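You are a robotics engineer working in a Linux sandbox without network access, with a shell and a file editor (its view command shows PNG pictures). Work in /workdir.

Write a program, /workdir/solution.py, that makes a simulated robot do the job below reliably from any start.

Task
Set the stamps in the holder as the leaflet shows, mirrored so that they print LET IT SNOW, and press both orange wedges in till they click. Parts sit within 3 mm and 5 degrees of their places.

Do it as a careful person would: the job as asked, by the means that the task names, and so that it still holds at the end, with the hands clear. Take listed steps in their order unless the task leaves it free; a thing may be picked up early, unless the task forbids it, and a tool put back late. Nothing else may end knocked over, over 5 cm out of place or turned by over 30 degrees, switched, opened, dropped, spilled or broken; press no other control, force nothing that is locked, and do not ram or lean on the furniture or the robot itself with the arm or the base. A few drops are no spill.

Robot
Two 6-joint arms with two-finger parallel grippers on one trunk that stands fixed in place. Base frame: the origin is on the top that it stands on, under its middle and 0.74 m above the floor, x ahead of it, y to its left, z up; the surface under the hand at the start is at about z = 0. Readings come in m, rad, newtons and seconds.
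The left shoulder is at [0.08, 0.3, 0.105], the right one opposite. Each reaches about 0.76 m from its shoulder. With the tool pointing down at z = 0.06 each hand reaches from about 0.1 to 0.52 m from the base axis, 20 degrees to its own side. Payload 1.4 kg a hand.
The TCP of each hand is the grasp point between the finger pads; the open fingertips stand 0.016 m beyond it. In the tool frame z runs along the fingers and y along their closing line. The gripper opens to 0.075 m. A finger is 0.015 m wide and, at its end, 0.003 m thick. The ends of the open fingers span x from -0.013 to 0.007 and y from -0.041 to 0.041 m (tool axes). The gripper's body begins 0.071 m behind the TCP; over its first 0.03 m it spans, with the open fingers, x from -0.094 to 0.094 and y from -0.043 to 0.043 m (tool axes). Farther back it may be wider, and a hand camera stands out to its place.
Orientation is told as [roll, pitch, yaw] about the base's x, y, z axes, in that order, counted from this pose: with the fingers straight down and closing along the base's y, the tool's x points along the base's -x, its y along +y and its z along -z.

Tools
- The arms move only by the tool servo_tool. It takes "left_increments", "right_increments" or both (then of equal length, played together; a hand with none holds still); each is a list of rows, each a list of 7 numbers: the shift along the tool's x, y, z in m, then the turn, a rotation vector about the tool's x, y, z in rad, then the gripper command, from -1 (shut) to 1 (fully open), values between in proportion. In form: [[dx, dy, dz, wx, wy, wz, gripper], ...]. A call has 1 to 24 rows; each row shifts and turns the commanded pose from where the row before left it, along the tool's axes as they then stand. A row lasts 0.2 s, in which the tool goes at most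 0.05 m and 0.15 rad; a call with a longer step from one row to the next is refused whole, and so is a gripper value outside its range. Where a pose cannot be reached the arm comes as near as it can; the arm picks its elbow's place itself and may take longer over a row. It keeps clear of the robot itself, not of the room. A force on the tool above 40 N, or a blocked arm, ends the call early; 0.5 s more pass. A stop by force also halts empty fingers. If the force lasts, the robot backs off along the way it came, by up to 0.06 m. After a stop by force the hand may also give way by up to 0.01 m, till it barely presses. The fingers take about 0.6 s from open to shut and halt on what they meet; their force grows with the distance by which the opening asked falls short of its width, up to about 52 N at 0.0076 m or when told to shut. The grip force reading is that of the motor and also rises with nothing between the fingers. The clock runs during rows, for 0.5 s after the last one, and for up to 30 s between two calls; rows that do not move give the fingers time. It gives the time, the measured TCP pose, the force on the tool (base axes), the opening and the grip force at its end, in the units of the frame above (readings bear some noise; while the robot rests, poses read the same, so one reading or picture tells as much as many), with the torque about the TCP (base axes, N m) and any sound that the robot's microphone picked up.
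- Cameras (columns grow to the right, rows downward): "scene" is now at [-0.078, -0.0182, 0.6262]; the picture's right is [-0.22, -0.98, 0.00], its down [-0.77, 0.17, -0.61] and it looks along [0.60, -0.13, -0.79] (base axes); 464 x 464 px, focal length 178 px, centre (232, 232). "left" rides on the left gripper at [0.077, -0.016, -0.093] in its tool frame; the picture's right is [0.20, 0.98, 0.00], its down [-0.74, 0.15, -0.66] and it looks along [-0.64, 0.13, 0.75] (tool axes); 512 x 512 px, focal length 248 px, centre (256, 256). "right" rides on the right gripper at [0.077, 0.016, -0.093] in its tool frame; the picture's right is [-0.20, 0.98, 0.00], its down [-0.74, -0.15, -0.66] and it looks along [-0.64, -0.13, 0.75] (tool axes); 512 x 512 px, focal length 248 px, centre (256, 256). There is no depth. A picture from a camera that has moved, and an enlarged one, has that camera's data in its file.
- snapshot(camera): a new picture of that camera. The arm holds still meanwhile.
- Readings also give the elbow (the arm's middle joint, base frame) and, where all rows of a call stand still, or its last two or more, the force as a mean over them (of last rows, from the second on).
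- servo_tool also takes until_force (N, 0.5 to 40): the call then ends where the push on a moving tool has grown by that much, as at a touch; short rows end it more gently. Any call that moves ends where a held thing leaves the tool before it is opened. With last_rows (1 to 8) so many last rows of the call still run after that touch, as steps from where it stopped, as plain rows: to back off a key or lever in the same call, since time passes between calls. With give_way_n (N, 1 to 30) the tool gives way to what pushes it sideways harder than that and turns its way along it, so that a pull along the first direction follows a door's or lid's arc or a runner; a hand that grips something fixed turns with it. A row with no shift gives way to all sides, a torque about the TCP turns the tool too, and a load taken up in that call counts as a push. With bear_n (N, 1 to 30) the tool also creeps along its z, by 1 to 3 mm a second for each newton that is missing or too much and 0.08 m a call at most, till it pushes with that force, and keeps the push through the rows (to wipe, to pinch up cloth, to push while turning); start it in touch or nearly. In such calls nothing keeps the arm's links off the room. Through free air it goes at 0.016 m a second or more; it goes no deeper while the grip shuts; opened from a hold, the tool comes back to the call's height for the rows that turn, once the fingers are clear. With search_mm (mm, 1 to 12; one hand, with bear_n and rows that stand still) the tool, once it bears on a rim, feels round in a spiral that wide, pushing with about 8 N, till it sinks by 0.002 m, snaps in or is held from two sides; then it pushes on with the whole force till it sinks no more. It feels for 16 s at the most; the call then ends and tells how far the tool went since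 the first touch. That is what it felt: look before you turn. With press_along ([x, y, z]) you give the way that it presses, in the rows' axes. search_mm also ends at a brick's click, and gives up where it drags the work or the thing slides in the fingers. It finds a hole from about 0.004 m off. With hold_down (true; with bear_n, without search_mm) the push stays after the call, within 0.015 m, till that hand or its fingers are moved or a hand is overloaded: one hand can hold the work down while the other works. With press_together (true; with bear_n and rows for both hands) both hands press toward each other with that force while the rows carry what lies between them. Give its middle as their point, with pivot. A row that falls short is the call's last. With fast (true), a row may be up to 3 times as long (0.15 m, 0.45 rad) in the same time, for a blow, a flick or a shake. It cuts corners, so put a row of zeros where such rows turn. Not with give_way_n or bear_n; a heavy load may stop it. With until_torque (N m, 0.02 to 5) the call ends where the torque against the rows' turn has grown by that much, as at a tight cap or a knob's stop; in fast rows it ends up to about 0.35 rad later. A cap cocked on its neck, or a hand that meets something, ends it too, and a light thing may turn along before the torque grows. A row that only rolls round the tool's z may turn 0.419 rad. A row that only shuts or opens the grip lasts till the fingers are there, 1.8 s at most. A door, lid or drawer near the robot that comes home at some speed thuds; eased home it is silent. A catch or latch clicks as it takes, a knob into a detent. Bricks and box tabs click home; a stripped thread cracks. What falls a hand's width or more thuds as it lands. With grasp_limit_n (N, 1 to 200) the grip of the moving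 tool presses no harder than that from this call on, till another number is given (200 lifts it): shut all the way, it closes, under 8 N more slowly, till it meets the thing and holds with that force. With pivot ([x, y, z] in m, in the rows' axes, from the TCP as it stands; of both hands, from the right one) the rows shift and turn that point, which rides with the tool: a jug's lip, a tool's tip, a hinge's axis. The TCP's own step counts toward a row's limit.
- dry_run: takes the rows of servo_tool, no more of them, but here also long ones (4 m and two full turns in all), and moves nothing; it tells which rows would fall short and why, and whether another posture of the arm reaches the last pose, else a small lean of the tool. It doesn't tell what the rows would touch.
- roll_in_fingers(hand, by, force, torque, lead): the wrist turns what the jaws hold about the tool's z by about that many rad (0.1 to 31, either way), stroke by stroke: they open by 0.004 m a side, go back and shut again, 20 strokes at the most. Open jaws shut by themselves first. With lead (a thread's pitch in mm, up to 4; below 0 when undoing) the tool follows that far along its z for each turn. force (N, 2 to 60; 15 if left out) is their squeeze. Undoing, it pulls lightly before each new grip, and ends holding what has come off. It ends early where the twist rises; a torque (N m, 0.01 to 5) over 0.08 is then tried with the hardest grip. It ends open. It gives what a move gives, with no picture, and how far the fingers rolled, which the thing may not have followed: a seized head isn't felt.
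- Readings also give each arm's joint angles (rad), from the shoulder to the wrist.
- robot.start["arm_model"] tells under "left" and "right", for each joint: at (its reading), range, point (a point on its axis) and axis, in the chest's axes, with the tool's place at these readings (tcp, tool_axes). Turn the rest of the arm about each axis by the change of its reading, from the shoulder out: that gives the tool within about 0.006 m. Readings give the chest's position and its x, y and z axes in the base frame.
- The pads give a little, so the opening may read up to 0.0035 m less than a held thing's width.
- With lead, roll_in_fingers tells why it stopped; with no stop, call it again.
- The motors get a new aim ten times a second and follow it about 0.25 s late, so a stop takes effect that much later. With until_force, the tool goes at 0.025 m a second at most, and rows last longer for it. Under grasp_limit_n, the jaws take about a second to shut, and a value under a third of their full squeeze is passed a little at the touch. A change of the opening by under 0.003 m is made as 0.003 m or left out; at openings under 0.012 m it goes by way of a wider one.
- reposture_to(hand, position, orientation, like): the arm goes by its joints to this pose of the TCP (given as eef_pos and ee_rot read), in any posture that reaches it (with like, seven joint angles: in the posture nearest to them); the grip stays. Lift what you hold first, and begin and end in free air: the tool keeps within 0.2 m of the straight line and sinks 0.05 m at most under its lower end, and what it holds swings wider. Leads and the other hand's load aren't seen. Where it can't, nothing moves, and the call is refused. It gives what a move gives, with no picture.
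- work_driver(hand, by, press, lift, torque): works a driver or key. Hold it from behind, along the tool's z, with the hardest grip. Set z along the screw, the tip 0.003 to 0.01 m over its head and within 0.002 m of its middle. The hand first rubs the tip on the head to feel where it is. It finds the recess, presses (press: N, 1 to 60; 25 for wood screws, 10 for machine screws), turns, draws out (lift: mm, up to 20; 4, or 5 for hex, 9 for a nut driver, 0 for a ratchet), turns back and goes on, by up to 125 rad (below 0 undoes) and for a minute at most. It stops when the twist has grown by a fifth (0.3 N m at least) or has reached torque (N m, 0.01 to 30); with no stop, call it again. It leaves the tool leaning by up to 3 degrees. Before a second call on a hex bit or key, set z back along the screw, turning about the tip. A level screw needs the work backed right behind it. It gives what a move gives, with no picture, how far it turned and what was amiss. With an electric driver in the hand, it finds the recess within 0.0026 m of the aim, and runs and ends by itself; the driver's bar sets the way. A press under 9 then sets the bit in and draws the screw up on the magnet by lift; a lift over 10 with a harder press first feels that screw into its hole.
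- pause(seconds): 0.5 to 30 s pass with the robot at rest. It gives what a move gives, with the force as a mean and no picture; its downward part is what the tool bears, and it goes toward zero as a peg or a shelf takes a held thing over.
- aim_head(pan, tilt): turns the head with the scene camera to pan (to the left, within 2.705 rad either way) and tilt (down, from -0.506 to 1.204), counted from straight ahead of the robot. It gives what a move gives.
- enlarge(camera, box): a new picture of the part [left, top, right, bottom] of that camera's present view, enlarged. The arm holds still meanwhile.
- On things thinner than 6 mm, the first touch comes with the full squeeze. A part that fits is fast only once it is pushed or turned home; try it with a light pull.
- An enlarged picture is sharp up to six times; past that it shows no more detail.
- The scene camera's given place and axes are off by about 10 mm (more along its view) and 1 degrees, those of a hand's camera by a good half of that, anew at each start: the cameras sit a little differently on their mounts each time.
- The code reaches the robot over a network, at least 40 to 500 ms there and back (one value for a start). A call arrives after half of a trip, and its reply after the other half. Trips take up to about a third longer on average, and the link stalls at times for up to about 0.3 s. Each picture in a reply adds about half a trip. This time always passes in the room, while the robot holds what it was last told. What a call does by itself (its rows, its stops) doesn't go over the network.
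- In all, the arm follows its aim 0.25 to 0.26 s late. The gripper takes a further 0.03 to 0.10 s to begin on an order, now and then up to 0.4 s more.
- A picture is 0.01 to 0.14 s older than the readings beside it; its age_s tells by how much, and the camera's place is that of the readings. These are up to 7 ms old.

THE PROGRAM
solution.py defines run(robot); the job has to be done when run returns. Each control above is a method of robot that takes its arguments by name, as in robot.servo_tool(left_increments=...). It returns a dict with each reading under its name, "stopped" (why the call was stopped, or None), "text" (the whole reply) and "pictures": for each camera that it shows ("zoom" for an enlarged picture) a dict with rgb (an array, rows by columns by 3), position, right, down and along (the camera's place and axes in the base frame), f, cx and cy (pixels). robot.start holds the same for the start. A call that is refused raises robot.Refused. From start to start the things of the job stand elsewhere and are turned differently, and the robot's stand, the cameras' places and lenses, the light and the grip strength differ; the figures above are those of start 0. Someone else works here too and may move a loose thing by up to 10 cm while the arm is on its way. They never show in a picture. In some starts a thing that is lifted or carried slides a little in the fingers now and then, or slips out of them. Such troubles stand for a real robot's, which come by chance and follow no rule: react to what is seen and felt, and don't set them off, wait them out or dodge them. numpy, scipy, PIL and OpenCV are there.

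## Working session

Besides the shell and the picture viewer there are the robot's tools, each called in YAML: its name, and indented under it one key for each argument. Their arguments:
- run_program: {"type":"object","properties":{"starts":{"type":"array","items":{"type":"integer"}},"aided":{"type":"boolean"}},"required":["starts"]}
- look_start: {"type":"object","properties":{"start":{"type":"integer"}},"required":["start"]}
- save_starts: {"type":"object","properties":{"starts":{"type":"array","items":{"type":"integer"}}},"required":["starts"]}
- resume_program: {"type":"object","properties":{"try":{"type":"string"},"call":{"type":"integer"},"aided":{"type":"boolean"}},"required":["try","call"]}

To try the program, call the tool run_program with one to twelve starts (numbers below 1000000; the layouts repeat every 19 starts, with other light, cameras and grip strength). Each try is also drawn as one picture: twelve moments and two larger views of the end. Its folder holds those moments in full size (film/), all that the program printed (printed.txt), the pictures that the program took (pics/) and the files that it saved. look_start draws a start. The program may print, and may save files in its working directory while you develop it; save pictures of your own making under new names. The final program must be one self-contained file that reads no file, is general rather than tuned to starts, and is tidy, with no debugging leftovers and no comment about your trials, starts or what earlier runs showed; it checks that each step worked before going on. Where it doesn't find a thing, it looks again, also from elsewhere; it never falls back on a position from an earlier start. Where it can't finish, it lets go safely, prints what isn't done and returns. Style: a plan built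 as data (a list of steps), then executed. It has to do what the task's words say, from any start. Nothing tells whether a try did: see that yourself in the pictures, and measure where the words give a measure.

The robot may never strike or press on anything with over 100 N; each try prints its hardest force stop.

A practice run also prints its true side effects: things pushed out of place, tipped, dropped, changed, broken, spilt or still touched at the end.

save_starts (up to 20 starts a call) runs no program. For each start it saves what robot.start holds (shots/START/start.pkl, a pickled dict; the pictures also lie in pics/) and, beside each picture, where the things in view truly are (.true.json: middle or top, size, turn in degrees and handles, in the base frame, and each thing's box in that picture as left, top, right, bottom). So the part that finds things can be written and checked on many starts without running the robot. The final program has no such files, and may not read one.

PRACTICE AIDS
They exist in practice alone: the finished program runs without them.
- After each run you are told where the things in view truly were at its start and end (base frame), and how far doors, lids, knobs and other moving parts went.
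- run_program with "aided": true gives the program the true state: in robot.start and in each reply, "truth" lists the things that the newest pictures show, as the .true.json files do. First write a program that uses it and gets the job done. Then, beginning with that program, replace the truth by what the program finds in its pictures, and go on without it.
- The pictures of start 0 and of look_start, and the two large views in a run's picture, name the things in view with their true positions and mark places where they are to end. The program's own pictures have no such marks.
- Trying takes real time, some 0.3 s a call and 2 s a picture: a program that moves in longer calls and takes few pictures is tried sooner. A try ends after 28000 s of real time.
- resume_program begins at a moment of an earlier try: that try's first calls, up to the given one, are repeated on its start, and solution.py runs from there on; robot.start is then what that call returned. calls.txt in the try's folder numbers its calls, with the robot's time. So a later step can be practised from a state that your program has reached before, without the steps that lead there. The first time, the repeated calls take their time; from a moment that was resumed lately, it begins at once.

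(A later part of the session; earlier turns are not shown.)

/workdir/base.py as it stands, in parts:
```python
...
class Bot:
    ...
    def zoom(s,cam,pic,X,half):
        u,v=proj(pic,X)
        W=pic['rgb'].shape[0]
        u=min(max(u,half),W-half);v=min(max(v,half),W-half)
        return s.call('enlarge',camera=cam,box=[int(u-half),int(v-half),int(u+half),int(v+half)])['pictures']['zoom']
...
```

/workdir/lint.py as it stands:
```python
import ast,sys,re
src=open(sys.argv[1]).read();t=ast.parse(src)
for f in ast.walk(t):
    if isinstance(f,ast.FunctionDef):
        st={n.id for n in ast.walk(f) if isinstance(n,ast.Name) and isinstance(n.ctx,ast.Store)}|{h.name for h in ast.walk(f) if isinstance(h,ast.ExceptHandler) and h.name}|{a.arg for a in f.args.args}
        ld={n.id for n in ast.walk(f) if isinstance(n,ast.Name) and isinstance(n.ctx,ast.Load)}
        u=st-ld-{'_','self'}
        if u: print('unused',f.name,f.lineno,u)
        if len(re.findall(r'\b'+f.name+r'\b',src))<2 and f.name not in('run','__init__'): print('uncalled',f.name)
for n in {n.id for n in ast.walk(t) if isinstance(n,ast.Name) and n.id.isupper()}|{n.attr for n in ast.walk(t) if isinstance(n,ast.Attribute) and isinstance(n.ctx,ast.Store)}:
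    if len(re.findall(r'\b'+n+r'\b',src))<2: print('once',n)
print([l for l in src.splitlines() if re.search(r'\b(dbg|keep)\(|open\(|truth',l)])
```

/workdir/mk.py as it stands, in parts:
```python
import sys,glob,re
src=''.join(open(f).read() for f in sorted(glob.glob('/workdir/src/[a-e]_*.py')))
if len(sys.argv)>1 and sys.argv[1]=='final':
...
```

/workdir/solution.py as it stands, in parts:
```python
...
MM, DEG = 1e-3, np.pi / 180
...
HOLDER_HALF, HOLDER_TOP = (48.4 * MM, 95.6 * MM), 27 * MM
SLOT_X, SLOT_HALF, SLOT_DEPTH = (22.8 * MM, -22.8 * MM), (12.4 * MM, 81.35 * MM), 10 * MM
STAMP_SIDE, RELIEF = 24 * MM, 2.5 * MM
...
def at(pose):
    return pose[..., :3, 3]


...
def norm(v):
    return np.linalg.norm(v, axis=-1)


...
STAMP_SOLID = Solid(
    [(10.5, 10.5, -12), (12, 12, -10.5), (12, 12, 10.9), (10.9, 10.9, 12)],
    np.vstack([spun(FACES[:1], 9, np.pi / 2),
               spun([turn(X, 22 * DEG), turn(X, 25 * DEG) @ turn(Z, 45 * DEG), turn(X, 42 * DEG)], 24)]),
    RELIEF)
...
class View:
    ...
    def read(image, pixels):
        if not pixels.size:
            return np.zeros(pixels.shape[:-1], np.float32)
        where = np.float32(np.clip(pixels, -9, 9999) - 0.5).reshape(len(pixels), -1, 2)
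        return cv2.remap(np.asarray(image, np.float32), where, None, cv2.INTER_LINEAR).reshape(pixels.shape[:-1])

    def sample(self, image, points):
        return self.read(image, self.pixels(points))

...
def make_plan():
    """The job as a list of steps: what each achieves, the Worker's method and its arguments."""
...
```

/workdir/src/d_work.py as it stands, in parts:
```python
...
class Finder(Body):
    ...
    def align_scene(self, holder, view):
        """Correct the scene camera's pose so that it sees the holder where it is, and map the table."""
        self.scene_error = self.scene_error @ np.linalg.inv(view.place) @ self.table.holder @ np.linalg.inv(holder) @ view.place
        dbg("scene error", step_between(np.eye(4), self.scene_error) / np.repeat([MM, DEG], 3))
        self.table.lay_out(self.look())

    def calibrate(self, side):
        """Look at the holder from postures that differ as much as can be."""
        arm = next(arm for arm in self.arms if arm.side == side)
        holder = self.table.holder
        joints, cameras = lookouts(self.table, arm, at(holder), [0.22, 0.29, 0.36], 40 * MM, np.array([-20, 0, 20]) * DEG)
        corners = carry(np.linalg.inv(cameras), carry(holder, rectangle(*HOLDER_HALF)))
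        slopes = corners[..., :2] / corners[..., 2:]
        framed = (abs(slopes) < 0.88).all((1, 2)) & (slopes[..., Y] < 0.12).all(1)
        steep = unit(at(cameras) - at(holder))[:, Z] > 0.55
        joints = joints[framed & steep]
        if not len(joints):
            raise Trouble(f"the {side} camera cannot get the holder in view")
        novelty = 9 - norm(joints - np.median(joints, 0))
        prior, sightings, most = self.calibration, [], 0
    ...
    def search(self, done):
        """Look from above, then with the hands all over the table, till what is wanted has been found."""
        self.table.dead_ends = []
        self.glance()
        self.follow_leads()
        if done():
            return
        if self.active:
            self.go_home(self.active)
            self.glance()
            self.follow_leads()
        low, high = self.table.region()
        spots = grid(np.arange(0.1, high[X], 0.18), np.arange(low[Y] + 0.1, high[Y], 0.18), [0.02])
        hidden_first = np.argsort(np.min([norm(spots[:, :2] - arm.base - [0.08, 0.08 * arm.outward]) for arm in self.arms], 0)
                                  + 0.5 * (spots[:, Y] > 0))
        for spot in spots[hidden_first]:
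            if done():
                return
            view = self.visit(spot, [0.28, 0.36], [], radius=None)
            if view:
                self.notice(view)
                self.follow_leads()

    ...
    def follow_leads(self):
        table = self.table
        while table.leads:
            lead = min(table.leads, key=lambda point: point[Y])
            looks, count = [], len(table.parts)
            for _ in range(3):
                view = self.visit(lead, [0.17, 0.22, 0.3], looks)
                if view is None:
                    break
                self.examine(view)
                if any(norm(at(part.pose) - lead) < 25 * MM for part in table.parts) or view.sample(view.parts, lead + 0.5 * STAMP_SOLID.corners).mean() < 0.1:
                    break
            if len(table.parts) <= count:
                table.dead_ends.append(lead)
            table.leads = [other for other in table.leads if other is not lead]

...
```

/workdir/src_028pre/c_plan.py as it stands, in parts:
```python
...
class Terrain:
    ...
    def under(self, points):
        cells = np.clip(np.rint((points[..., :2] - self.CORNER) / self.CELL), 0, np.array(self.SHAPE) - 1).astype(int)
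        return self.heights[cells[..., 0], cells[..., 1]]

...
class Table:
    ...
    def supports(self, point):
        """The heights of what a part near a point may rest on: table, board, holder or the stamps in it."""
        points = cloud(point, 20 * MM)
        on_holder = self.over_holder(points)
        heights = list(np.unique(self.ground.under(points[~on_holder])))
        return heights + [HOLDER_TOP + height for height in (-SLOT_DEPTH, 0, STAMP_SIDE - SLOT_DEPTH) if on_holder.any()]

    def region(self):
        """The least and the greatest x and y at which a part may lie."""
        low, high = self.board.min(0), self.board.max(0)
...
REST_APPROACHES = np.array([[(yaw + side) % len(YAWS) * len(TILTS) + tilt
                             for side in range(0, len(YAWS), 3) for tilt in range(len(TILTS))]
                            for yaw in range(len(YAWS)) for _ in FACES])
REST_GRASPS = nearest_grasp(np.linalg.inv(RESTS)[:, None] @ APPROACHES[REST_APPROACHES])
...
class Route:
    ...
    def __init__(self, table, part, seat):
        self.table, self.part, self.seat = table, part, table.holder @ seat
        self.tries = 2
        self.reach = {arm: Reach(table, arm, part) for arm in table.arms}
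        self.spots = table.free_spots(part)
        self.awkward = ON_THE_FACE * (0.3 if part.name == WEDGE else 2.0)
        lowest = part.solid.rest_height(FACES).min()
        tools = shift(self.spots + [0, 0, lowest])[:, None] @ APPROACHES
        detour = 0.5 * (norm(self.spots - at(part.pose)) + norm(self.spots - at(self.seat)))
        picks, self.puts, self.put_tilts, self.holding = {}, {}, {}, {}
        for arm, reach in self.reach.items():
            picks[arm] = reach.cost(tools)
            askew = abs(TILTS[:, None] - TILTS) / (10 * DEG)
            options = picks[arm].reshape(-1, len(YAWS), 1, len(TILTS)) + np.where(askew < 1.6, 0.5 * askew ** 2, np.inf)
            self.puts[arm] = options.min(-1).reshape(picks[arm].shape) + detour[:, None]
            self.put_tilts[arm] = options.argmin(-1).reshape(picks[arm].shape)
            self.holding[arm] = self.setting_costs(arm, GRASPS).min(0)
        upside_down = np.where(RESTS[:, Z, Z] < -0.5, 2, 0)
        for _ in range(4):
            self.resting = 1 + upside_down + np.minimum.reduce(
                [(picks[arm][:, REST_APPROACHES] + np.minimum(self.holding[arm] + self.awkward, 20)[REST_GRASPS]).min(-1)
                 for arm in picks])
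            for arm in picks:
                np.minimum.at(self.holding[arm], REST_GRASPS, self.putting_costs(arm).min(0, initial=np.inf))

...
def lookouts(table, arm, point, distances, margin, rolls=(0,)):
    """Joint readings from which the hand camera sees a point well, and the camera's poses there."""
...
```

```bash
cd /workdir && python3 - <<'EOF'
def sub(f, a, b, n=1):
    p='src/'+f; s=open(p).read()
    assert s.count(a)==n, (f,a,s.count(a))
    open(p,'w').write(s.replace(a,b))
sub('c_plan.py','''        heights = list(np.unique(self.ground.under(points[~on_holder])))
        return heights + [HOLDER_TOP + height for height in (-SLOT_DEPTH, 0, STAMP_SIDE - SLOT_DEPTH) if on_holder.any()]
''','''        heights = list(np.unique(self.ground.under(points[~on_holder])))
        if on_holder.any():
            heights += [HOLDER_TOP + height for height in (-SLOT_DEPTH, 0, STAMP_SIDE - SLOT_DEPTH)]
        return heights
''')
sub('c_plan.py','''            self.resting = 1 + upside_down + np.minimum.reduce(
                [(picks[arm][:, REST_APPROACHES] + np.minimum(self.holding[arm] + self.awkward, 20)[REST_GRASPS]).min(-1)
                 for arm in picks])
''','''            onward = {arm: np.minimum(self.holding[arm] + self.awkward, 20) for arm in picks}
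            self.resting = 1 + upside_down + np.minimum.reduce(
                [(picks[arm][:, REST_APPROACHES] + onward[arm][REST_GRASPS]).min(-1) for arm in picks])
''')
sub('d_work.py','''        self.scene_error = self.scene_error @ np.linalg.inv(view.place) @ self.table.holder @ np.linalg.inv(holder) @ view.place
''','''        true_place = self.table.holder @ np.linalg.inv(holder) @ view.place
        self.scene_error = self.scene_error @ np.linalg.inv(view.place) @ true_place
''')
sub('d_work.py','''        holder = self.table.holder
        joints, cameras = lookouts(self.table, arm, at(holder), [0.22, 0.29, 0.36], 40 * MM, np.array([-20, 0, 20]) * DEG)
''','''        holder, rolls = self.table.holder, np.array([-20, 0, 20]) * DEG
        joints, cameras = lookouts(self.table, arm, at(holder), [0.22, 0.29, 0.36], 40 * MM, rolls)
''')
sub('d_work.py','''        hidden_first = np.argsort(np.min([norm(spots[:, :2] - arm.base - [0.08, 0.08 * arm.outward]) for arm in self.arms], 0)
                                  + 0.5 * (spots[:, Y] > 0))
''','''        behind_arms = [norm(spots[:, :2] - arm.base - [0.08, 0.08 * arm.outward]) for arm in self.arms]
        hidden_first = np.argsort(np.min(behind_arms, 0) + 0.5 * (spots[:, Y] > 0))
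''')
sub('d_work.py','''                if any(norm(at(part.pose) - lead) < 25 * MM for part in table.parts) or view.sample(view.parts, lead + 0.5 * STAMP_SOLID.corners).mean() < 0.1:
                    break
''','''                empty = view.sample(view.parts, lead + 0.5 * STAMP_SOLID.corners).mean() < 0.1
                if empty or any(norm(at(part.pose) - lead) < 25 * MM for part in table.parts):
                    break
''')
s=open('mk.py').read()
s=s.replace("src=''.join(open(f).read() for f in sorted(glob.glob('/workdir/src/[a-e]_*.py')))","src='\\n\\n\\n'.join(open(f).read().rstrip() for f in sorted(glob.glob('/workdir/src/[a-e]_*.py')))+'\\n'")
open('mk.py','w').write(s)
EOF
python3 mk.py final; python3 lint.py solution.py; awk 'length>120{print NR": "$0}' solution.py; python3 -c "import solution; print([s[0] for s in solution.make_plan()])"; grep -n -B2 '^# ------' solution.py | cut -c1-60 | head -40; wc solution.py; python3 -m pyflakes solution.py 2>&1 | head; cp -r src src_028; cp solution.py final_028.py; md5sum solution.py
```

```text
[]
['clear the view', 'find the holder', 'calibrate the right arm', 'calibrate the left arm', 'find the parts', 'set L in row 1', 'set E in row 1', 'set T in row 1', 'set * in row 1', 'set I in row 1', 'set T in row 1', 'set wedge in row 1', 'press the wedge of row 1 home', 'set * in row 2', 'set S in row 2', 'set N in row 2', 'set O in row 2', 'set W in row 2', 'set * in row 2', 'set wedge in row 2', 'press the wedge of row 2 home', 'check both rows', 'withdraw the hands']
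37-
38-
39:# -------------------------------------------------------
--
165-
166-
167:# ------------------------------------------------------
--
342-
343-
344:# ------------------------------------------------------
--
448-
449-
450:# ------------------------------------------------------
--
807-
808-
809:# ------------------------------------------------------
--
926-
927-
928:# ------------------------------------------------------
--
1111-
1112-
1113:# -----------------------------------------------------
--
1501-
1502-
1503:# -----------------------------------------------------
 1829 10699 90664 solution.py
python3.13: No module named pyflakes
0e76fbe6fe0efb8dd73012f33191766a  solution.py
```

run_program:
  starts: [304,305,306,307,308,309,310,311,312,313]

```text
start 304: the program ran to its end; ended at 1113 s after 583 calls; force stops 0; side effects: none; picture: runs/028_start304/film.png
truly, at the start (base frame, m): letter l stamp middle [0.375, 0.164, 0.021], turned 159.0 degrees; letter t stamp middle [0.35, -0.449, 0.021], turned 24.0 degrees; snowflake peg stamp middle [0.298, 0.111, 0.021], turned 18.0 degrees; letter i stamp middle [0.258, -0.347, 0.021], turned 37.0 degrees; letter t stamp middle [0.386, 0.064, 0.021], turned 164.0 degrees; snowflake peg stamp middle [0.23, 0.115, 0.021], turned 92.0 degrees; letter s stamp middle [0.3, 0.056, 0.021], turned 125.0 degrees; letter n stamp middle [0.363, -0.392, 0.021], turned 168.0 degrees; letter o stamp middle [0.19, 0.125, 0.021], turned 176.0 degrees; letter w stamp middle [0.429, -0.023, 0.021], turned -51.0 degrees; snowflake peg stamp middle [0.181, -0.294, 0.021], turned 167.0 degrees; locking wedge middle [0.483, 0.003, 0.017], turned -97.0 degrees; locking wedge middle [0.348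, -0.312, 0.017], turned -62.0 degrees; snowflake t-shirt middle [0.283, 0.379, 0.032], its own corners (two of the hem, then the upper outer ends) [[0.204, 0.375, 0.001], [0.276, 0.383, 0.001], [0.332, 0.281, 0.001], [0.228, 0.456, 0.001]], the middle of its top edge [0.367, 0.356, 0.005], 20% lying open; green project board middle [0.345, -0.12, 0.004], turned -90.0 degrees; stamp holder middle [0.305, -0.12, 0.018], turned -90.0 degrees
truly, at the end (base frame, m): letter l stamp middle [0.328, -0.19, 0.03], turned -90.0 degrees; letter e stamp middle [0.328, -0.166, 0.03], turned -90.0 degrees; letter t stamp middle [0.328, -0.07, 0.03], turned -90.0 degrees; snowflake peg stamp middle [0.282, -0.19, 0.03], turned 90.0 degrees; letter i stamp middle [0.328, -0.094, 0.03], turned 90.0 degrees; letter t stamp middle [0.328, -0.142, 0.03], turned -90.0 degrees; snowflake peg stamp middle [0.282, -0.07, 0.03], turned 90.0 degrees; letter s stamp middle [0.282, -0.166, 0.03], turned -90.0 degrees; letter n stamp middle [0.282, -0.142, 0.03], turned -90.0 degrees; letter o stamp middle [0.282, -0.118, 0.03], turned 90.0 degrees; letter w stamp middle [0.282, -0.094, 0.03], turned -90.0 degrees; snowflake peg stamp middle [0.328, -0.118, 0.03], turned -90.0 degrees; locking wedge middle [0.282, -0.047, 0.029], turned 90.0 degrees; locking wedge middle [0.328, -0.047, 0.029], turned 91.0 degrees
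Done: both rows are set and both wedges have clicked.

start 305: the program ran to its end; ended at 819 s after 506 calls; force stops 0; side effects: none; picture: runs/028_start305/film.png
truly, at the start (base frame, m): letter l stamp middle [0.307, -0.04, 0.021], turned -117.0 degrees; letter t stamp middle [0.436, -0.424, 0.021], turned -179.0 degrees; snowflake peg stamp middle [0.195, 0.135, 0.021], turned 98.0 degrees; letter i stamp middle [0.228, -0.527, 0.012], turned 19.0 degrees; letter t stamp middle [0.445, -0.009, 0.021], turned -129.0 degrees; snowflake peg stamp middle [0.12, 0.074, 0.013], turned -87.0 degrees; letter s stamp middle [0.333, 0.069, 0.021], turned -159.0 degrees; letter n stamp middle [0.354, -0.397, 0.021], turned -25.0 degrees; letter o stamp middle [0.194, 0.058, 0.021], turned -125.0 degrees; letter w stamp middle [0.489, -0.144, 0.021], turned 180.0 degrees; snowflake peg stamp middle [0.205, -0.32, 0.021], turned -154.0 degrees; locking wedge middle [0.343, 0.008, 0.017], turned 120.0 degrees; locking wedge middle [0.407, -0.321, 0.017], turned 108.0 degrees; snowflake t-shirt middle [0.283, 0.329, 0.032], its own corners (two of the hem, then the upper outer ends) [[0.204, 0.325, 0.001], [0.276, 0.333, 0.001], [0.332, 0.231, 0.001], [0.228, 0.406, 0.001]], the middle of its top edge [0.367, 0.306, 0.005], 20% lying open; green project board middle [0.345, -0.17, 0.004], turned -90.0 degrees; stamp holder middle [0.305, -0.17, 0.018], turned -90.0 degrees
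truly, at the end (base frame, m): letter l stamp middle [0.328, -0.24, 0.03], turned -90.0 degrees; letter e stamp middle [0.328, -0.216, 0.03], turned -90.0 degrees; letter t stamp middle [0.328, -0.12, 0.03], turned -90.0 degrees; snowflake peg stamp middle [0.282, -0.12, 0.03], turned 90.0 degrees; letter i stamp middle [0.328, -0.144, 0.03], turned 90.0 degrees; letter t stamp middle [0.328, -0.192, 0.03], turned -90.0 degrees; snowflake peg stamp middle [0.282, -0.24, 0.03], turned -90.0 degrees; letter s stamp middle [0.282, -0.216, 0.03], turned -90.0 degrees; letter n stamp middle [0.282, -0.192, 0.03], turned 90.0 degrees; letter o stamp middle [0.282, -0.168, 0.03], turned -90.0 degrees; letter w stamp middle [0.282, -0.144, 0.03], turned -90.0 degrees; snowflake peg stamp middle [0.328, -0.168, 0.03], turned -90.0 degrees; locking wedge middle [0.328, -0.097, 0.029], turned -90.0 degrees; locking wedge middle [0.282, -0.097, 0.029], turned -90.0 degrees
Done: both rows are set and both wedges have clicked.

start 306: the program ran to its end; ended at 973 s after 578 calls; force stops 0; side effects: none; picture: runs/028_start306/film.png
truly, at the start (base frame, m): letter l stamp middle [0.362, 0.149, 0.021], turned -83.0 degrees; letter e stamp middle [0.197, -0.176, 0.021], turned -3.0 degrees; letter t stamp middle [0.318, -0.278, 0.021], turned 80.0 degrees; snowflake peg stamp middle [0.148, 0.165, 0.012], turned 155.0 degrees; letter i stamp middle [0.181, -0.265, 0.021], turned 70.0 degrees; letter t stamp middle [0.47, -0.08, 0.021], turned -96.0 degrees; snowflake peg stamp middle [0.224, 0.057, 0.021], turned -89.0 degrees; letter s stamp middle [0.373, 0.201, 0.021], turned -57.0 degrees; letter n stamp middle [0.388, -0.351, 0.021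], turned 40.0 degrees; letter o stamp middle [0.211, 0.097, 0.021], turned -80.0 degrees; letter w stamp middle [0.45, -0.148, 0.021], turned -94.0 degrees; locking wedge middle [0.433, -0.288, 0.017], turned -103.0 degrees; locking wedge middle [0.492, -0.22, 0.017], turned 97.0 degrees; snowflake t-shirt middle [0.283, 0.379, 0.032], its own corners (two of the hem, then the upper outer ends) [[0.204, 0.375, 0.001], [0.276, 0.383, 0.001], [0.332, 0.281, 0.001], [0.228, 0.456, 0.001]], the middle of its top edge [0.367, 0.356, 0.005], 20% lying open; green project board middle [0.345, -0.12, 0.004], turned -90.0 degrees; stamp holder middle [0.305, -0.12, 0.018], turned -90.0 degrees
truly, at the end (base frame, m): letter l stamp middle [0.328, -0.19, 0.03], turned -90.0 degrees; letter e stamp middle [0.328, -0.166, 0.03], turned -90.0 degrees; letter t stamp middle [0.328, -0.142, 0.03], turned -90.0 degrees; snowflake peg stamp middle [0.282, -0.07, 0.03], turned -90.0 degrees; letter i stamp middle [0.328, -0.094, 0.03], turned 90.0 degrees; letter t stamp middle [0.328, -0.07, 0.03], turned -90.0 degrees; snowflake peg stamp middle [0.328, -0.118, 0.03], turned -90.0 degrees; letter s stamp middle [0.282, -0.166, 0.03], turned -90.0 degrees; letter n stamp middle [0.282, -0.142, 0.03], turned 90.0 degrees; letter o stamp middle [0.282, -0.118, 0.03], turned -90.0 degrees; letter w stamp middle [0.282, -0.094, 0.03], turned -90.0 degrees; snowflake peg stamp middle [0.282, -0.19, 0.03], turned 90.0 degrees; locking wedge middle [0.282, -0.048, 0.029], turned -90.0 degrees; locking wedge middle [0.328, -0.048, 0.029], turned -90.0 degrees
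Done: both rows are set and both wedges have clicked.

start 307: the program ran to its end; ended at 1040 s after 579 calls; force stops 0; side effects: none; picture: runs/028_start307/film.png
truly, at the start (base frame, m): letter l stamp middle [0.328, 0.082, 0.021], turned -90.0 degrees; letter e stamp middle [0.248, -0.325, 0.021], turned 17.0 degrees; letter t stamp middle [0.358, -0.401, 0.021], turned 106.0 degrees; snowflake peg stamp middle [0.193, 0.151, 0.021], turned 77.0 degrees; letter i stamp middle [0.216, -0.226, 0.021], turned 144.0 degrees; letter t stamp middle [0.415, 0.04, 0.021], turned 68.0 degrees; snowflake peg stamp middle [0.207, 0.228, 0.021], turned 137.0 degrees; letter s stamp middle [0.439, 0.154, 0.021], turned -99.0 degrees; letter n stamp middle [0.433, -0.361, 0.021], turned 177.0 degrees; letter o stamp middle [0.279, 0.098, 0.021], turned 136.0 degrees; letter w stamp middle [0.424, -0.26, 0.021], turned 68.0 degrees; snowflake peg stamp middle [0.201, -0.157, 0.021], turned 140.0 degrees; locking wedge middle [0.48, -0.121, 0.017], turned -104.0 degrees; locking wedge middle [0.486, 0.03, 0.017], turned -126.0 degrees; snowflake t-shirt middle [0.283, 0.429, 0.032], its own corners (two of the hem, then the upper outer ends) [[0.204, 0.425, 0.001], [0.276, 0.433, 0.001], [0.332, 0.331, 0.001], [0.228, 0.506, 0.001]], the middle of its top edge [0.367, 0.406, 0.005], 20% lying open; green project board middle [0.345, -0.07, 0.004], turned -90.0 degrees
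truly, at the end (base frame, m): letter l stamp middle [0.328, -0.14, 0.03], turned -90.0 degrees; letter e stamp middle [0.328, -0.116, 0.03], turned -90.0 degrees; letter t stamp middle [0.328, -0.02, 0.03], turned -90.0 degrees; snowflake peg stamp middle [0.282, -0.14, 0.03], turned 90.0 degrees; letter i stamp middle [0.328, -0.044, 0.03], turned 90.0 degrees; letter t stamp middle [0.328, -0.092, 0.03], turned -90.0 degrees; snowflake peg stamp middle [0.282, -0.02, 0.03], turned -89.0 degrees; letter s stamp middle [0.282, -0.116, 0.03], turned -90.0 degrees; letter n stamp middle [0.282, -0.092, 0.03], turned -90.0 degrees; letter o stamp middle [0.282, -0.068, 0.03], turned -90.0 degrees; letter w stamp middle [0.282, -0.044, 0.03], turned -89.0 degrees; snowflake peg stamp middle [0.328, -0.068, 0.03], turned 90.0 degrees; locking wedge middle [0.328, 0.003, 0.029], turned -91.0 degrees; locking wedge middle [0.282, 0.003, 0.029], turned -91.0 degrees
Done: both rows are set and both wedges have clicked.

start 308: the program ran to its end; ended at 968 s after 543 calls; force stops 0; side effects: none; picture: runs/028_start308/film.png
truly, at the start (base frame, m): letter l stamp middle [0.328, -0.168, 0.021], turned -90.0 degrees; letter e stamp middle [0.225, -0.543, 0.021], turned -36.0 degrees; letter t stamp middle [0.403, -0.637, 0.021], turned 98.0 degrees; snowflake peg stamp middle [0.212, -0.044, 0.021], turned -137.0 degrees; letter i stamp middle [0.07, -0.424, 0.013], turned -3.0 degrees; letter t stamp middle [0.449, -0.107, 0.021], turned 143.0 degrees; snowflake peg stamp middle [0.279, -0.007, 0.021], turned -85.0 degrees; letter s stamp middle [0.391, 0.046, 0.012], turned -107.0 degrees; letter n stamp middle [0.453, -0.562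, 0.021], turned -70.0 degrees; letter o stamp middle [0.156, -0.142, 0.012], turned -121.0 degrees; letter w stamp middle [0.36, -0.489, 0.021], turned 114.0 degrees; snowflake peg stamp middle [0.14, -0.429, 0.013], turned 62.0 degrees; locking wedge middle [0.367, -0.111, 0.017], turned -89.0 degrees; locking wedge middle [0.476, -0.385, 0.017], turned -104.0 degrees; snowflake t-shirt middle [0.283, 0.179, 0.032], its own corners (two of the hem, then the upper outer ends) [[0.204, 0.175, 0.001], [0.276, 0.183, 0.001], [0.332, 0.081, 0.001], [0.228, 0.256, 0.001]], the middle of its top edge [0.367, 0.156, 0.005], 20% lying open; stamp holder middle [0.305, -0.32, 0.018], turned -90.0 degrees
truly, at the end (base frame, m): letter l stamp middle [0.328, -0.39, 0.03], turned -90.0 degrees; letter e stamp middle [0.328, -0.366, 0.03], turned -90.0 degrees; letter t stamp middle [0.328, -0.27, 0.03], turned -89.0 degrees; snowflake peg stamp middle [0.282, -0.39, 0.03], turned -90.0 degrees; letter i stamp middle [0.328, -0.294, 0.03], turned 90.0 degrees; letter t stamp middle [0.328, -0.342, 0.03], turned -90.0 degrees; snowflake peg stamp middle [0.282, -0.27, 0.03], turned -90.0 degrees; letter s stamp middle [0.282, -0.366, 0.03], turned -90.0 degrees; letter n stamp middle [0.282, -0.342, 0.03], turned 90.0 degrees; letter o stamp middle [0.282, -0.318, 0.03], turned -90.0 degrees; letter w stamp middle [0.282, -0.294, 0.03], turned -90.0 degrees; snowflake peg stamp middle [0.328, -0.318, 0.03], turned -90.0 degrees; locking wedge middle [0.282, -0.247, 0.029], turned -90.0 degrees; locking wedge middle [0.328, -0.248, 0.029], turned 91.0 degrees
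Done: both rows are set and both wedges have clicked.

start 309: the program ran to its end; ended at 955 s after 489 calls; force stops 0; side effects: none; picture: runs/028_start309/film.png
truly, at the start (base frame, m): letter l stamp middle [0.328, 0.032, 0.021], turned -90.0 degrees; letter t stamp middle [0.401, -0.441, 0.021], turned 98.0 degrees; snowflake peg stamp middle [0.227, 0.089, 0.021], turned 37.0 degrees; letter i stamp middle [0.267, -0.242, 0.021], turned -73.0 degrees; letter t stamp middle [0.437, -0.016, 0.021], turned 71.0 degrees; snowflake peg stamp middle [0.281, 0.106, 0.021], turned 163.0 degrees; letter s stamp middle [0.427, 0.139, 0.021], turned 165.0 degrees; letter n stamp middle [0.348, -0.434, 0.021], turned -78.0 degrees; letter o stamp middle [0.216, 0.16, 0.021], turned 35.0 degrees; letter w stamp middle [0.434, -0.224, 0.021], turned -24.0 degrees; snowflake peg stamp middle [0.176, -0.198, 0.021], turned -49.0 degrees; locking wedge middle [0.477, -0.151, 0.017], turned 85.0 degrees; locking wedge middle [0.357, -0.336, 0.017], turned 33.0 degrees; snowflake t-shirt middle [0.283, 0.379, 0.032], its own corners (two of the hem, then the upper outer ends) [[0.204, 0.375, 0.001], [0.276, 0.383, 0.001], [0.332, 0.281, 0.001], [0.228, 0.456, 0.001]], the middle of its top edge [0.367, 0.356, 0.005], 20% lying open; green project board middle [0.345, -0.12, 0.004], turned -90.0 degrees; stamp holder middle [0.305, -0.12, 0.018], turned -90.0 degrees
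truly, at the end (base frame, m): letter l stamp middle [0.328, -0.19, 0.03], turned -90.0 degrees; letter e stamp middle [0.328, -0.166, 0.03], turned -90.0 degrees; letter t stamp middle [0.328, -0.07, 0.03], turned -90.0 degrees; snowflake peg stamp middle [0.282, -0.19, 0.03], turned 90.0 degrees; letter i stamp middle [0.328, -0.094, 0.03], turned -90.0 degrees; letter t stamp middle [0.328, -0.142, 0.03], turned -90.0 degrees; snowflake peg stamp middle [0.282, -0.07, 0.03], turned 90.0 degrees; letter s stamp middle [0.282, -0.166, 0.03], turned -90.0 degrees; letter n stamp middle [0.282, -0.142, 0.03], turned 90.0 degrees; letter o stamp middle [0.282, -0.118, 0.03], turned 90.0 degrees; letter w stamp middle [0.282, -0.094, 0.03], turned -90.0 degrees; snowflake peg stamp middle [0.328, -0.118, 0.03], turned -90.0 degrees; locking wedge middle [0.328, -0.047, 0.029], turned -90.0 degrees; locking wedge middle [0.282, -0.047, 0.029], turned 90.0 degrees
Done: both rows are set and both wedges have clicked.

start 310: the program ran to its end; ended at 1094 s after 547 calls; force stops 0; side effects: none; picture: runs/028_start310/film.png
truly, at the start (base frame, m): letter l stamp middle [0.447, -0.098, 0.021], turned 9.0 degrees; letter e stamp middle [0.07, -0.496, 0.013], turned 148.0 degrees; letter t stamp middle [0.344, -0.625, 0.021], turned 67.0 degrees; snowflake peg stamp middle [0.193, -0.002, 0.021], turned 100.0 degrees; letter i stamp middle [0.156, -0.382, 0.013], turned -19.0 degrees; letter t stamp middle [0.472, -0.316, 0.021], turned 2.0 degrees; snowflake peg stamp middle [0.215, -0.427, 0.021], turned -55.0 degrees; letter s stamp middle [0.375, -0.039, 0.021], turned 120.0 degrees; letter n stamp middle [0.369, -0.576, 0.021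], turned -65.0 degrees; letter o stamp middle [0.262, -0.091, 0.021], turned -160.0 degrees; letter w stamp middle [0.413, -0.461, 0.021], turned -145.0 degrees; snowflake peg stamp middle [0.148, -0.498, 0.012], turned 113.0 degrees; locking wedge middle [0.354, -0.151, 0.017], turned -107.0 degrees; locking wedge middle [0.432, -0.162, 0.017], turned -7.0 degrees; snowflake t-shirt middle [0.283, 0.179, 0.032], its own corners (two of the hem, then the upper outer ends) [[0.204, 0.175, 0.001], [0.276, 0.183, 0.001], [0.332, 0.081, 0.001], [0.228, 0.256, 0.001]], the middle of its top edge [0.367, 0.156, 0.005], 20% lying open; stamp holder middle [0.305, -0.32, 0.018], turned -90.0 degrees
truly, at the end (base frame, m): letter l stamp middle [0.328, -0.39, 0.03], turned -90.0 degrees; letter e stamp middle [0.328, -0.366, 0.03], turned -90.0 degrees; letter t stamp middle [0.328, -0.269, 0.03], turned -90.0 degrees; snowflake peg stamp middle [0.282, -0.39, 0.03], turned 90.0 degrees; letter i stamp middle [0.328, -0.294, 0.03], turned 90.0 degrees; letter t stamp middle [0.328, -0.342, 0.03], turned -90.0 degrees; snowflake peg stamp middle [0.328, -0.318, 0.03], turned 90.0 degrees; letter s stamp middle [0.282, -0.366, 0.03], turned -90.0 degrees; letter n stamp middle [0.282, -0.342, 0.03], turned 90.0 degrees; letter o stamp middle [0.282, -0.318, 0.03], turned -90.0 degrees; letter w stamp middle [0.282, -0.294, 0.03], turned -90.0 degrees; snowflake peg stamp middle [0.282, -0.27, 0.03], turned -90.0 degrees; locking wedge middle [0.328, -0.247, 0.029], turned 90.0 degrees; locking wedge middle [0.282, -0.247, 0.029], turned 89.0 degrees
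Done: both rows are set and both wedges have clicked.

start 311: the program ran to its end; ended at 847 s after 525 calls; force stops 0; side effects: none; picture: runs/028_start311/film.png
truly, at the start (base frame, m): letter l stamp middle [0.363, 0.058, 0.021], turned -21.0 degrees; letter e stamp middle [0.279, -0.354, 0.021], turned -159.0 degrees; letter t stamp middle [0.398, -0.554, 0.021], turned -27.0 degrees; snowflake peg stamp middle [0.289, -0.074, 0.021], turned 111.0 degrees; letter i stamp middle [0.151, -0.422, 0.012], turned -62.0 degrees; letter t stamp middle [0.334, -0.067, 0.021], turned 138.0 degrees; snowflake peg stamp middle [0.203, 0.067, 0.021], turned -39.0 degrees; letter s stamp middle [0.409, 0.013, 0.021], turned 115.0 degrees; letter n stamp middle [0.359, -0.491, 0.021], turned -107.0 degrees; letter o stamp middle [0.243, 0.009, 0.021], turned 93.0 degrees; letter w stamp middle [0.412, -0.429, 0.021], turned 62.0 degrees; snowflake peg stamp middle [0.181, -0.356, 0.021], turned -139.0 degrees; locking wedge middle [0.379, -0.191, 0.017], turned -16.0 degrees; locking wedge middle [0.405, -0.357, 0.017], turned -26.0 degrees; snowflake t-shirt middle [0.283, 0.279, 0.032], its own corners (two of the hem, then the upper outer ends) [[0.204, 0.275, 0.001], [0.276, 0.283, 0.001], [0.332, 0.181, 0.001], [0.228, 0.356, 0.001]], the middle of its top edge [0.367, 0.256, 0.005], 20% lying open; stamp holder middle [0.305, -0.22, 0.018], turned -90.0 degrees
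truly, at the end (base frame, m): letter l stamp middle [0.328, -0.29, 0.03], turned -90.0 degrees; letter e stamp middle [0.328, -0.266, 0.03], turned -90.0 degrees; letter t stamp middle [0.328, -0.17, 0.03], turned -90.0 degrees; snowflake peg stamp middle [0.328, -0.218, 0.03], turned 90.0 degrees; letter i stamp middle [0.328, -0.194, 0.03], turned -90.0 degrees; letter t stamp middle [0.328, -0.242, 0.03], turned -90.0 degrees; snowflake peg stamp middle [0.282, -0.169, 0.03], turned -90.0 degrees; letter s stamp middle [0.282, -0.266, 0.03], turned -90.0 degrees; letter n stamp middle [0.282, -0.242, 0.03], turned 90.0 degrees; letter o stamp middle [0.282, -0.217, 0.03], turned 91.0 degrees; letter w stamp middle [0.282, -0.193, 0.03], turned -90.0 degrees; snowflake peg stamp middle [0.282, -0.29, 0.03], turned -90.0 degrees; locking wedge middle [0.328, -0.147, 0.029], turned -90.0 degrees; locking wedge middle [0.282, -0.147, 0.029], turned 90.0 degrees
Done: both rows are set and both wedges have clicked.

start 312: the program ran to its end; ended at 816 s after 488 calls; force stops 0; side effects: none; picture: runs/028_start312/film.png
truly, at the start (base frame, m): letter l stamp middle [0.278, -0.018, 0.021], turned -90.0 degrees; letter e stamp middle [0.153, -0.35, 0.021], turned 114.0 degrees; letter t stamp middle [0.273, -0.326, 0.021], turned 153.0 degrees; snowflake peg stamp middle [0.214, 0.005, 0.021], turned 179.0 degrees; letter i stamp middle [0.155, -0.417, 0.021], turned -81.0 degrees; letter t stamp middle [0.297, 0.027, 0.021], turned -84.0 degrees; snowflake peg stamp middle [0.208, 0.081, 0.021], turned -163.0 degrees; letter s stamp middle [0.311, 0.122, 0.021], turned 30.0 degrees; letter n stamp middle [0.34, -0.463, 0.021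], turned 67.0 degrees; letter o stamp middle [0.143, 0.102, 0.021], turned -147.0 degrees; letter w stamp middle [0.337, -0.294, 0.021], turned 165.0 degrees; snowflake peg stamp middle [0.223, -0.413, 0.021], turned 73.0 degrees; locking wedge middle [0.365, -0.174, 0.017], turned 136.0 degrees; locking wedge middle [0.388, -0.305, 0.017], turned -28.0 degrees; snowflake t-shirt middle [0.233, 0.329, 0.032], its own corners (two of the hem, then the upper outer ends) [[0.154, 0.325, 0.001], [0.226, 0.333, 0.001], [0.282, 0.231, 0.001], [0.178, 0.406, 0.001]], the middle of its top edge [0.317, 0.306, 0.005], 20% lying open; stamp holder middle [0.255, -0.17, 0.018], turned -90.0 degrees
truly, at the end (base frame, m): letter l stamp middle [0.278, -0.24, 0.03], turned -90.0 degrees; letter e stamp middle [0.277, -0.216, 0.03], turned -90.0 degrees; letter t stamp middle [0.278, -0.192, 0.03], turned -90.0 degrees; snowflake peg stamp middle [0.278, -0.168, 0.03], turned 90.0 degrees; letter i stamp middle [0.278, -0.144, 0.03], turned 90.0 degrees; letter t stamp middle [0.278, -0.12, 0.03], turned -90.0 degrees; snowflake peg stamp middle [0.232, -0.12, 0.03], turned -90.0 degrees; letter s stamp middle [0.232, -0.216, 0.03], turned -90.0 degrees; letter n stamp middle [0.232, -0.192, 0.03], turned -90.0 degrees; letter o stamp middle [0.232, -0.168, 0.03], turned -90.0 degrees; letter w stamp middle [0.232, -0.144, 0.03], turned -90.0 degrees; snowflake peg stamp middle [0.232, -0.24, 0.03], turned -90.0 degrees; locking wedge middle [0.278, -0.098, 0.029], turned -90.0 degrees; locking wedge middle [0.232, -0.098, 0.029], turned -91.0 degrees
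Done: both rows are set and both wedges have clicked.

start 313: the program ran to its end; ended at 1113 s after 595 calls; force stops 0; side effects: none; picture: runs/028_start313/film.png
truly, at the start (base frame, m): letter l stamp middle [0.308, 0.108, 0.021], turned 62.0 degrees; letter e stamp middle [0.23, -0.254, 0.021], turned 53.0 degrees; letter t stamp middle [0.307, -0.418, 0.021], turned -174.0 degrees; snowflake peg stamp middle [0.136, 0.057, 0.013], turned -168.0 degrees; letter i stamp middle [0.229, -0.204, 0.021], turned 175.0 degrees; letter t stamp middle [0.461, -0.149, 0.021], turned 73.0 degrees; snowflake peg stamp middle [0.215, 0.169, 0.021], turned -176.0 degrees; letter s stamp middle [0.397, 0.179, 0.021], turned 135.0 degrees; letter n stamp middle [0.451, -0.365, 0.021], turned -180.0 degrees; letter o stamp middle [0.191, 0.051, 0.021], turned 101.0 degrees; letter w stamp middle [0.401, -0.211, 0.021], turned 16.0 degrees; locking wedge middle [0.454, -0.265, 0.017], turned -66.0 degrees; locking wedge middle [0.419, -0.013, 0.017], turned 32.0 degrees; snowflake t-shirt middle [0.283, 0.379, 0.032], its own corners (two of the hem, then the upper outer ends) [[0.204, 0.375, 0.001], [0.276, 0.383, 0.001], [0.332, 0.281, 0.001], [0.228, 0.456, 0.001]], the middle of its top edge [0.367, 0.356, 0.005], 20% lying open; green project board middle [0.345, -0.12, 0.004], turned -90.0 degrees; stamp holder middle [0.305, -0.12, 0.018], turned -90.0 degrees
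truly, at the end (base frame, m): letter l stamp middle [0.328, -0.19, 0.03], turned -90.0 degrees; letter e stamp middle [0.328, -0.166, 0.03], turned -90.0 degrees; letter t stamp middle [0.328, -0.07, 0.03], turned -90.0 degrees; snowflake peg stamp middle [0.328, -0.118, 0.03], turned 90.0 degrees; letter i stamp middle [0.328, -0.094, 0.03], turned -90.0 degrees; letter t stamp middle [0.328, -0.142, 0.03], turned -90.0 degrees; snowflake peg stamp middle [0.282, -0.19, 0.03], turned 90.0 degrees; letter s stamp middle [0.282, -0.166, 0.03], turned -90.0 degrees; letter n stamp middle [0.282, -0.142, 0.03], turned -90.0 degrees; letter o stamp middle [0.282, -0.118, 0.03], turned 90.0 degrees; letter w stamp middle [0.282, -0.094, 0.03], turned -90.0 degrees; snowflake peg stamp middle [0.282, -0.07, 0.03], turned 90.0 degrees; locking wedge middle [0.282, -0.048, 0.029], turned 90.0 degrees; locking wedge middle [0.328, -0.048, 0.029], turned -90.0 degrees
Done: both rows are set and both wedges have clicked.
```

View /workdir/runs/028_start305/film.png

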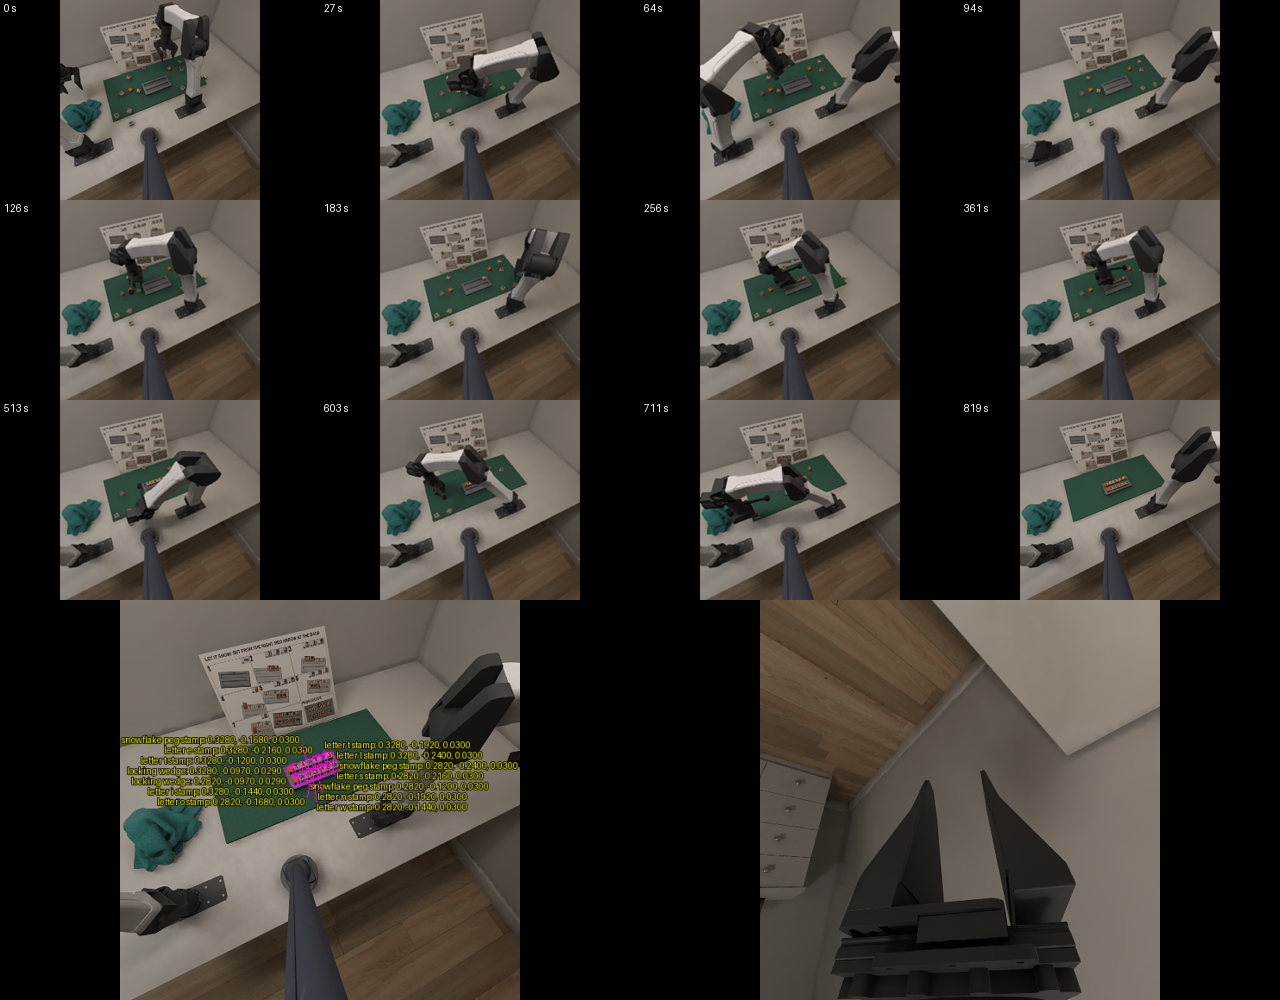

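```bash
cd /workdir; ls runs/028_start305 runs/028_start305/film; head -c 1500 runs/028_start305/calls.txt; echo; tail -c 600 runs/028_start305/calls.txt; ls shots | head -30; f=$(ls shots/*/pics/*scene.true.json | head -1); head -c 1500 $f
```

```text
runs/028_start305:
calls.txt
film
film.png
pics
printed.txt
solution.py

runs/028_start305/film:
00_0s.png
01_27s.png
02_64s.png
03_94s.png
04_126s.png
05_183s.png
06_256s.png
07_361s.png
08_513s.png
09_603s.png
10_711s.png
11_819s.png
1 5.1 s servo_tool
2 10.1 s servo_tool
3 10.2 s snapshot
4 10.7 s enlarge
5 11.1 s snapshot
6 17.2 s servo_tool
7 17.3 s enlarge
8 20.9 s servo_tool
9 21.0 s enlarge
10 26.8 s servo_tool
11 29.2 s servo_tool
12 29.3 s enlarge
13 33.5 s servo_tool
14 33.6 s enlarge
15 39.4 s servo_tool
16 41.2 s servo_tool
17 41.3 s enlarge
18 45.5 s servo_tool
19 45.5 s enlarge
20 51.0 s servo_tool
21 56.5 s servo_tool
22 58.9 s servo_tool
23 59.0 s enlarge
24 64.2 s servo_tool
25 64.3 s enlarge
26 70.1 s servo_tool
27 71.3 s servo_tool
28 71.4 s enlarge
29 74.6 s servo_tool
30 74.7 s enlarge
31 80.7 s servo_tool
32 82.5 s servo_tool
33 82.6 s enlarge
34 87.6 s servo_tool
35 87.7 s enlarge
36 93.5 s servo_tool
37 96.3 s servo_tool
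38 96.4 s snapshot
39 96.8 s enlarge
40 97.3 s snapshot
41 97.8 s enlarge
42 98.0 s enlarge
43 101.4 s servo_tool
44 101.5 s enlarge
45 105.6 s servo_tool
46 105.7 s enlarge
47 109.6 s servo_tool
48 109.7 s enlarge
49 112.8 s servo_tool
50 112.9 s enlarge
51 116.2 s servo_tool
52 116.3 s enlarge
53 119.2 s servo_tool
54 119.3 s enlarge
55 123.0 s servo_tool
56 123.1 s enlarge
57 126.3 s servo_tool
58 126.4 s enlarge
59 130.5 s servo_tool
60 130.6 s enlarge
61 133.7 s servo_tool
62 133.8 s enlarge
63 138.1 s servo_tool
64 138.2 s enlarge
65 140.6 s servo_tool
66 140.7 s enlarge
67 145.4 s servo_tool
68 145.4 s enlarge
69 149.0 s servo_tool
70 149.1 s enlarge
71 154.3 s servo_tool
72 154.4 s enlarge
73 158.0 s servo_tool
74 160.2 s servo_tool
75 161.2 s servo_tool
76 
0 780.5 s snapshot
481 781.6 s servo_tool
482 781.6 s snapshot
483 783.9 s servo_tool
484 784.9 s servo_tool
485 786.3 s servo_tool
486 787.3 s servo_tool
487 788.7 s servo_tool
488 788.7 s snapshot
489 788.9 s enlarge
490 792.9 s servo_tool
491 792.9 s snapshot
492 794.2 s servo_tool
493 794.3 s snapshot
494 795.8 s servo_tool
495 797.2 s servo_tool
496 798.4 s servo_tool
497 799.6 s servo_tool
498 800.8 s servo_tool
499 801.6 s servo_tool
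500 803.0 s servo_tool
501 805.2 s servo_tool
502 805.3 s enlarge
503 810.4 s servo_tool
504 810.5 s enlarge
505 816.1 s servo_tool
506 818.5 s servo_tool
0
1
10
11
12
13
14
15
16
17
18
2
3
4
5
6
7
8
9
{"time_s": 0.0, "things": [{"name": "letter l stamp", "centre": [0.375, 0.164, 0.021], "size": [0.024, 0.024, 0.026], "yaw": 159.0, "tilt": 0, "foot_top_z": [0.008, 0.035], "box": [158, 240, 167, 249]}, {"name": "letter t stamp", "centre": [0.35, -0.449, 0.021], "size": [0.024, 0.024, 0.026], "yaw": 24.0, "tilt": 0, "foot_top_z": [0.008, 0.035], "box": [300, 219, 307, 228]}, {"name": "snowflake peg stamp", "centre": [0.298, 0.111, 0.021], "size": [0.024, 0.024, 0.026], "yaw": 18.0, "tilt": 0, "foot_top_z": [0.008, 0.035], "box": [172, 253, 182, 263]}, {"name": "letter i stamp", "centre": [0.258, -0.347, 0.021], "size": [0.024, 0.024, 0.026], "yaw": 37.0, "tilt": 0, "foot_top_z": [0.008, 0.035], "box": [288, 240, 297, 249]}, {"name": "letter t stamp", "centre": [0.386, 0.064, 0.021], "size": [0.024, 0.024, 0.026], "yaw": 164.0, "tilt": 0, "foot_top_z": [0.008, 0.035], "box": [184, 234, 191, 242]}, {"name": "snowflake peg stamp", "centre": [0.23, 0.115, 0.021], "size": [0.024, 0.024, 0.026], "yaw": 92.0, "tilt": 0, "foot_top_z": [0.008, 0.035], "box": [172, 270, 181, 280]}, {"name": "letter s stamp", "centre": [0.3, 0.056, 0.021], "size": [0.024, 0.024, 0.026], "yaw": 125.0, "tilt": 0, "foot_top_z": [0.008, 0.035], "box": [187, 250, 196, 260]}, {"name": "letter n stamp", "centre": [0.363, -0.392, 0.021], "size": [0.024, 0.024, 0.026], "yaw": 168.0, "tilt": 0, "foot_top_z": [0.008, 0.035], "box": [288, 220, 296, 227]}, {"name": "letter o stamp", "centre": [0.19, 0.125, 0.021], "
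```

```bash
cd /workdir && cat > t42.py <<'EOF'
import sys,glob,cv2,numpy as np
ims=[]
for d in sorted(glob.glob('runs/%s_start*'%sys.argv[1])):
    f=sorted(glob.glob(d+'/pics/*zoom.png'),key=lambda s:int(s.split('/')[-1].split('_')[0]))[-1]
    im=cv2.imread(f); im=np.clip(255*(im/255.)**0.7,0,255).astype(np.uint8); im=cv2.resize(im,(400,400))
    cv2.putText(im,d.split('start')[-1]+' '+f.split('/')[-1][:3],(5,25),0,0.8,(0,255,255),2); ims.append(im)
while len(ims)%4: ims.append(0*ims[0])
cv2.imwrite('pics/a.png',np.vstack([np.hstack(ims[i:i+4]) for i in range(0,len(ims),4)]))
EOF
python3 t42.py 028; ls runs/028_start305/pics | wc -l; tail -2 runs/028_start305/printed.txt
```

```text
354
Done: both rows are set and both wedges have clicked.
```

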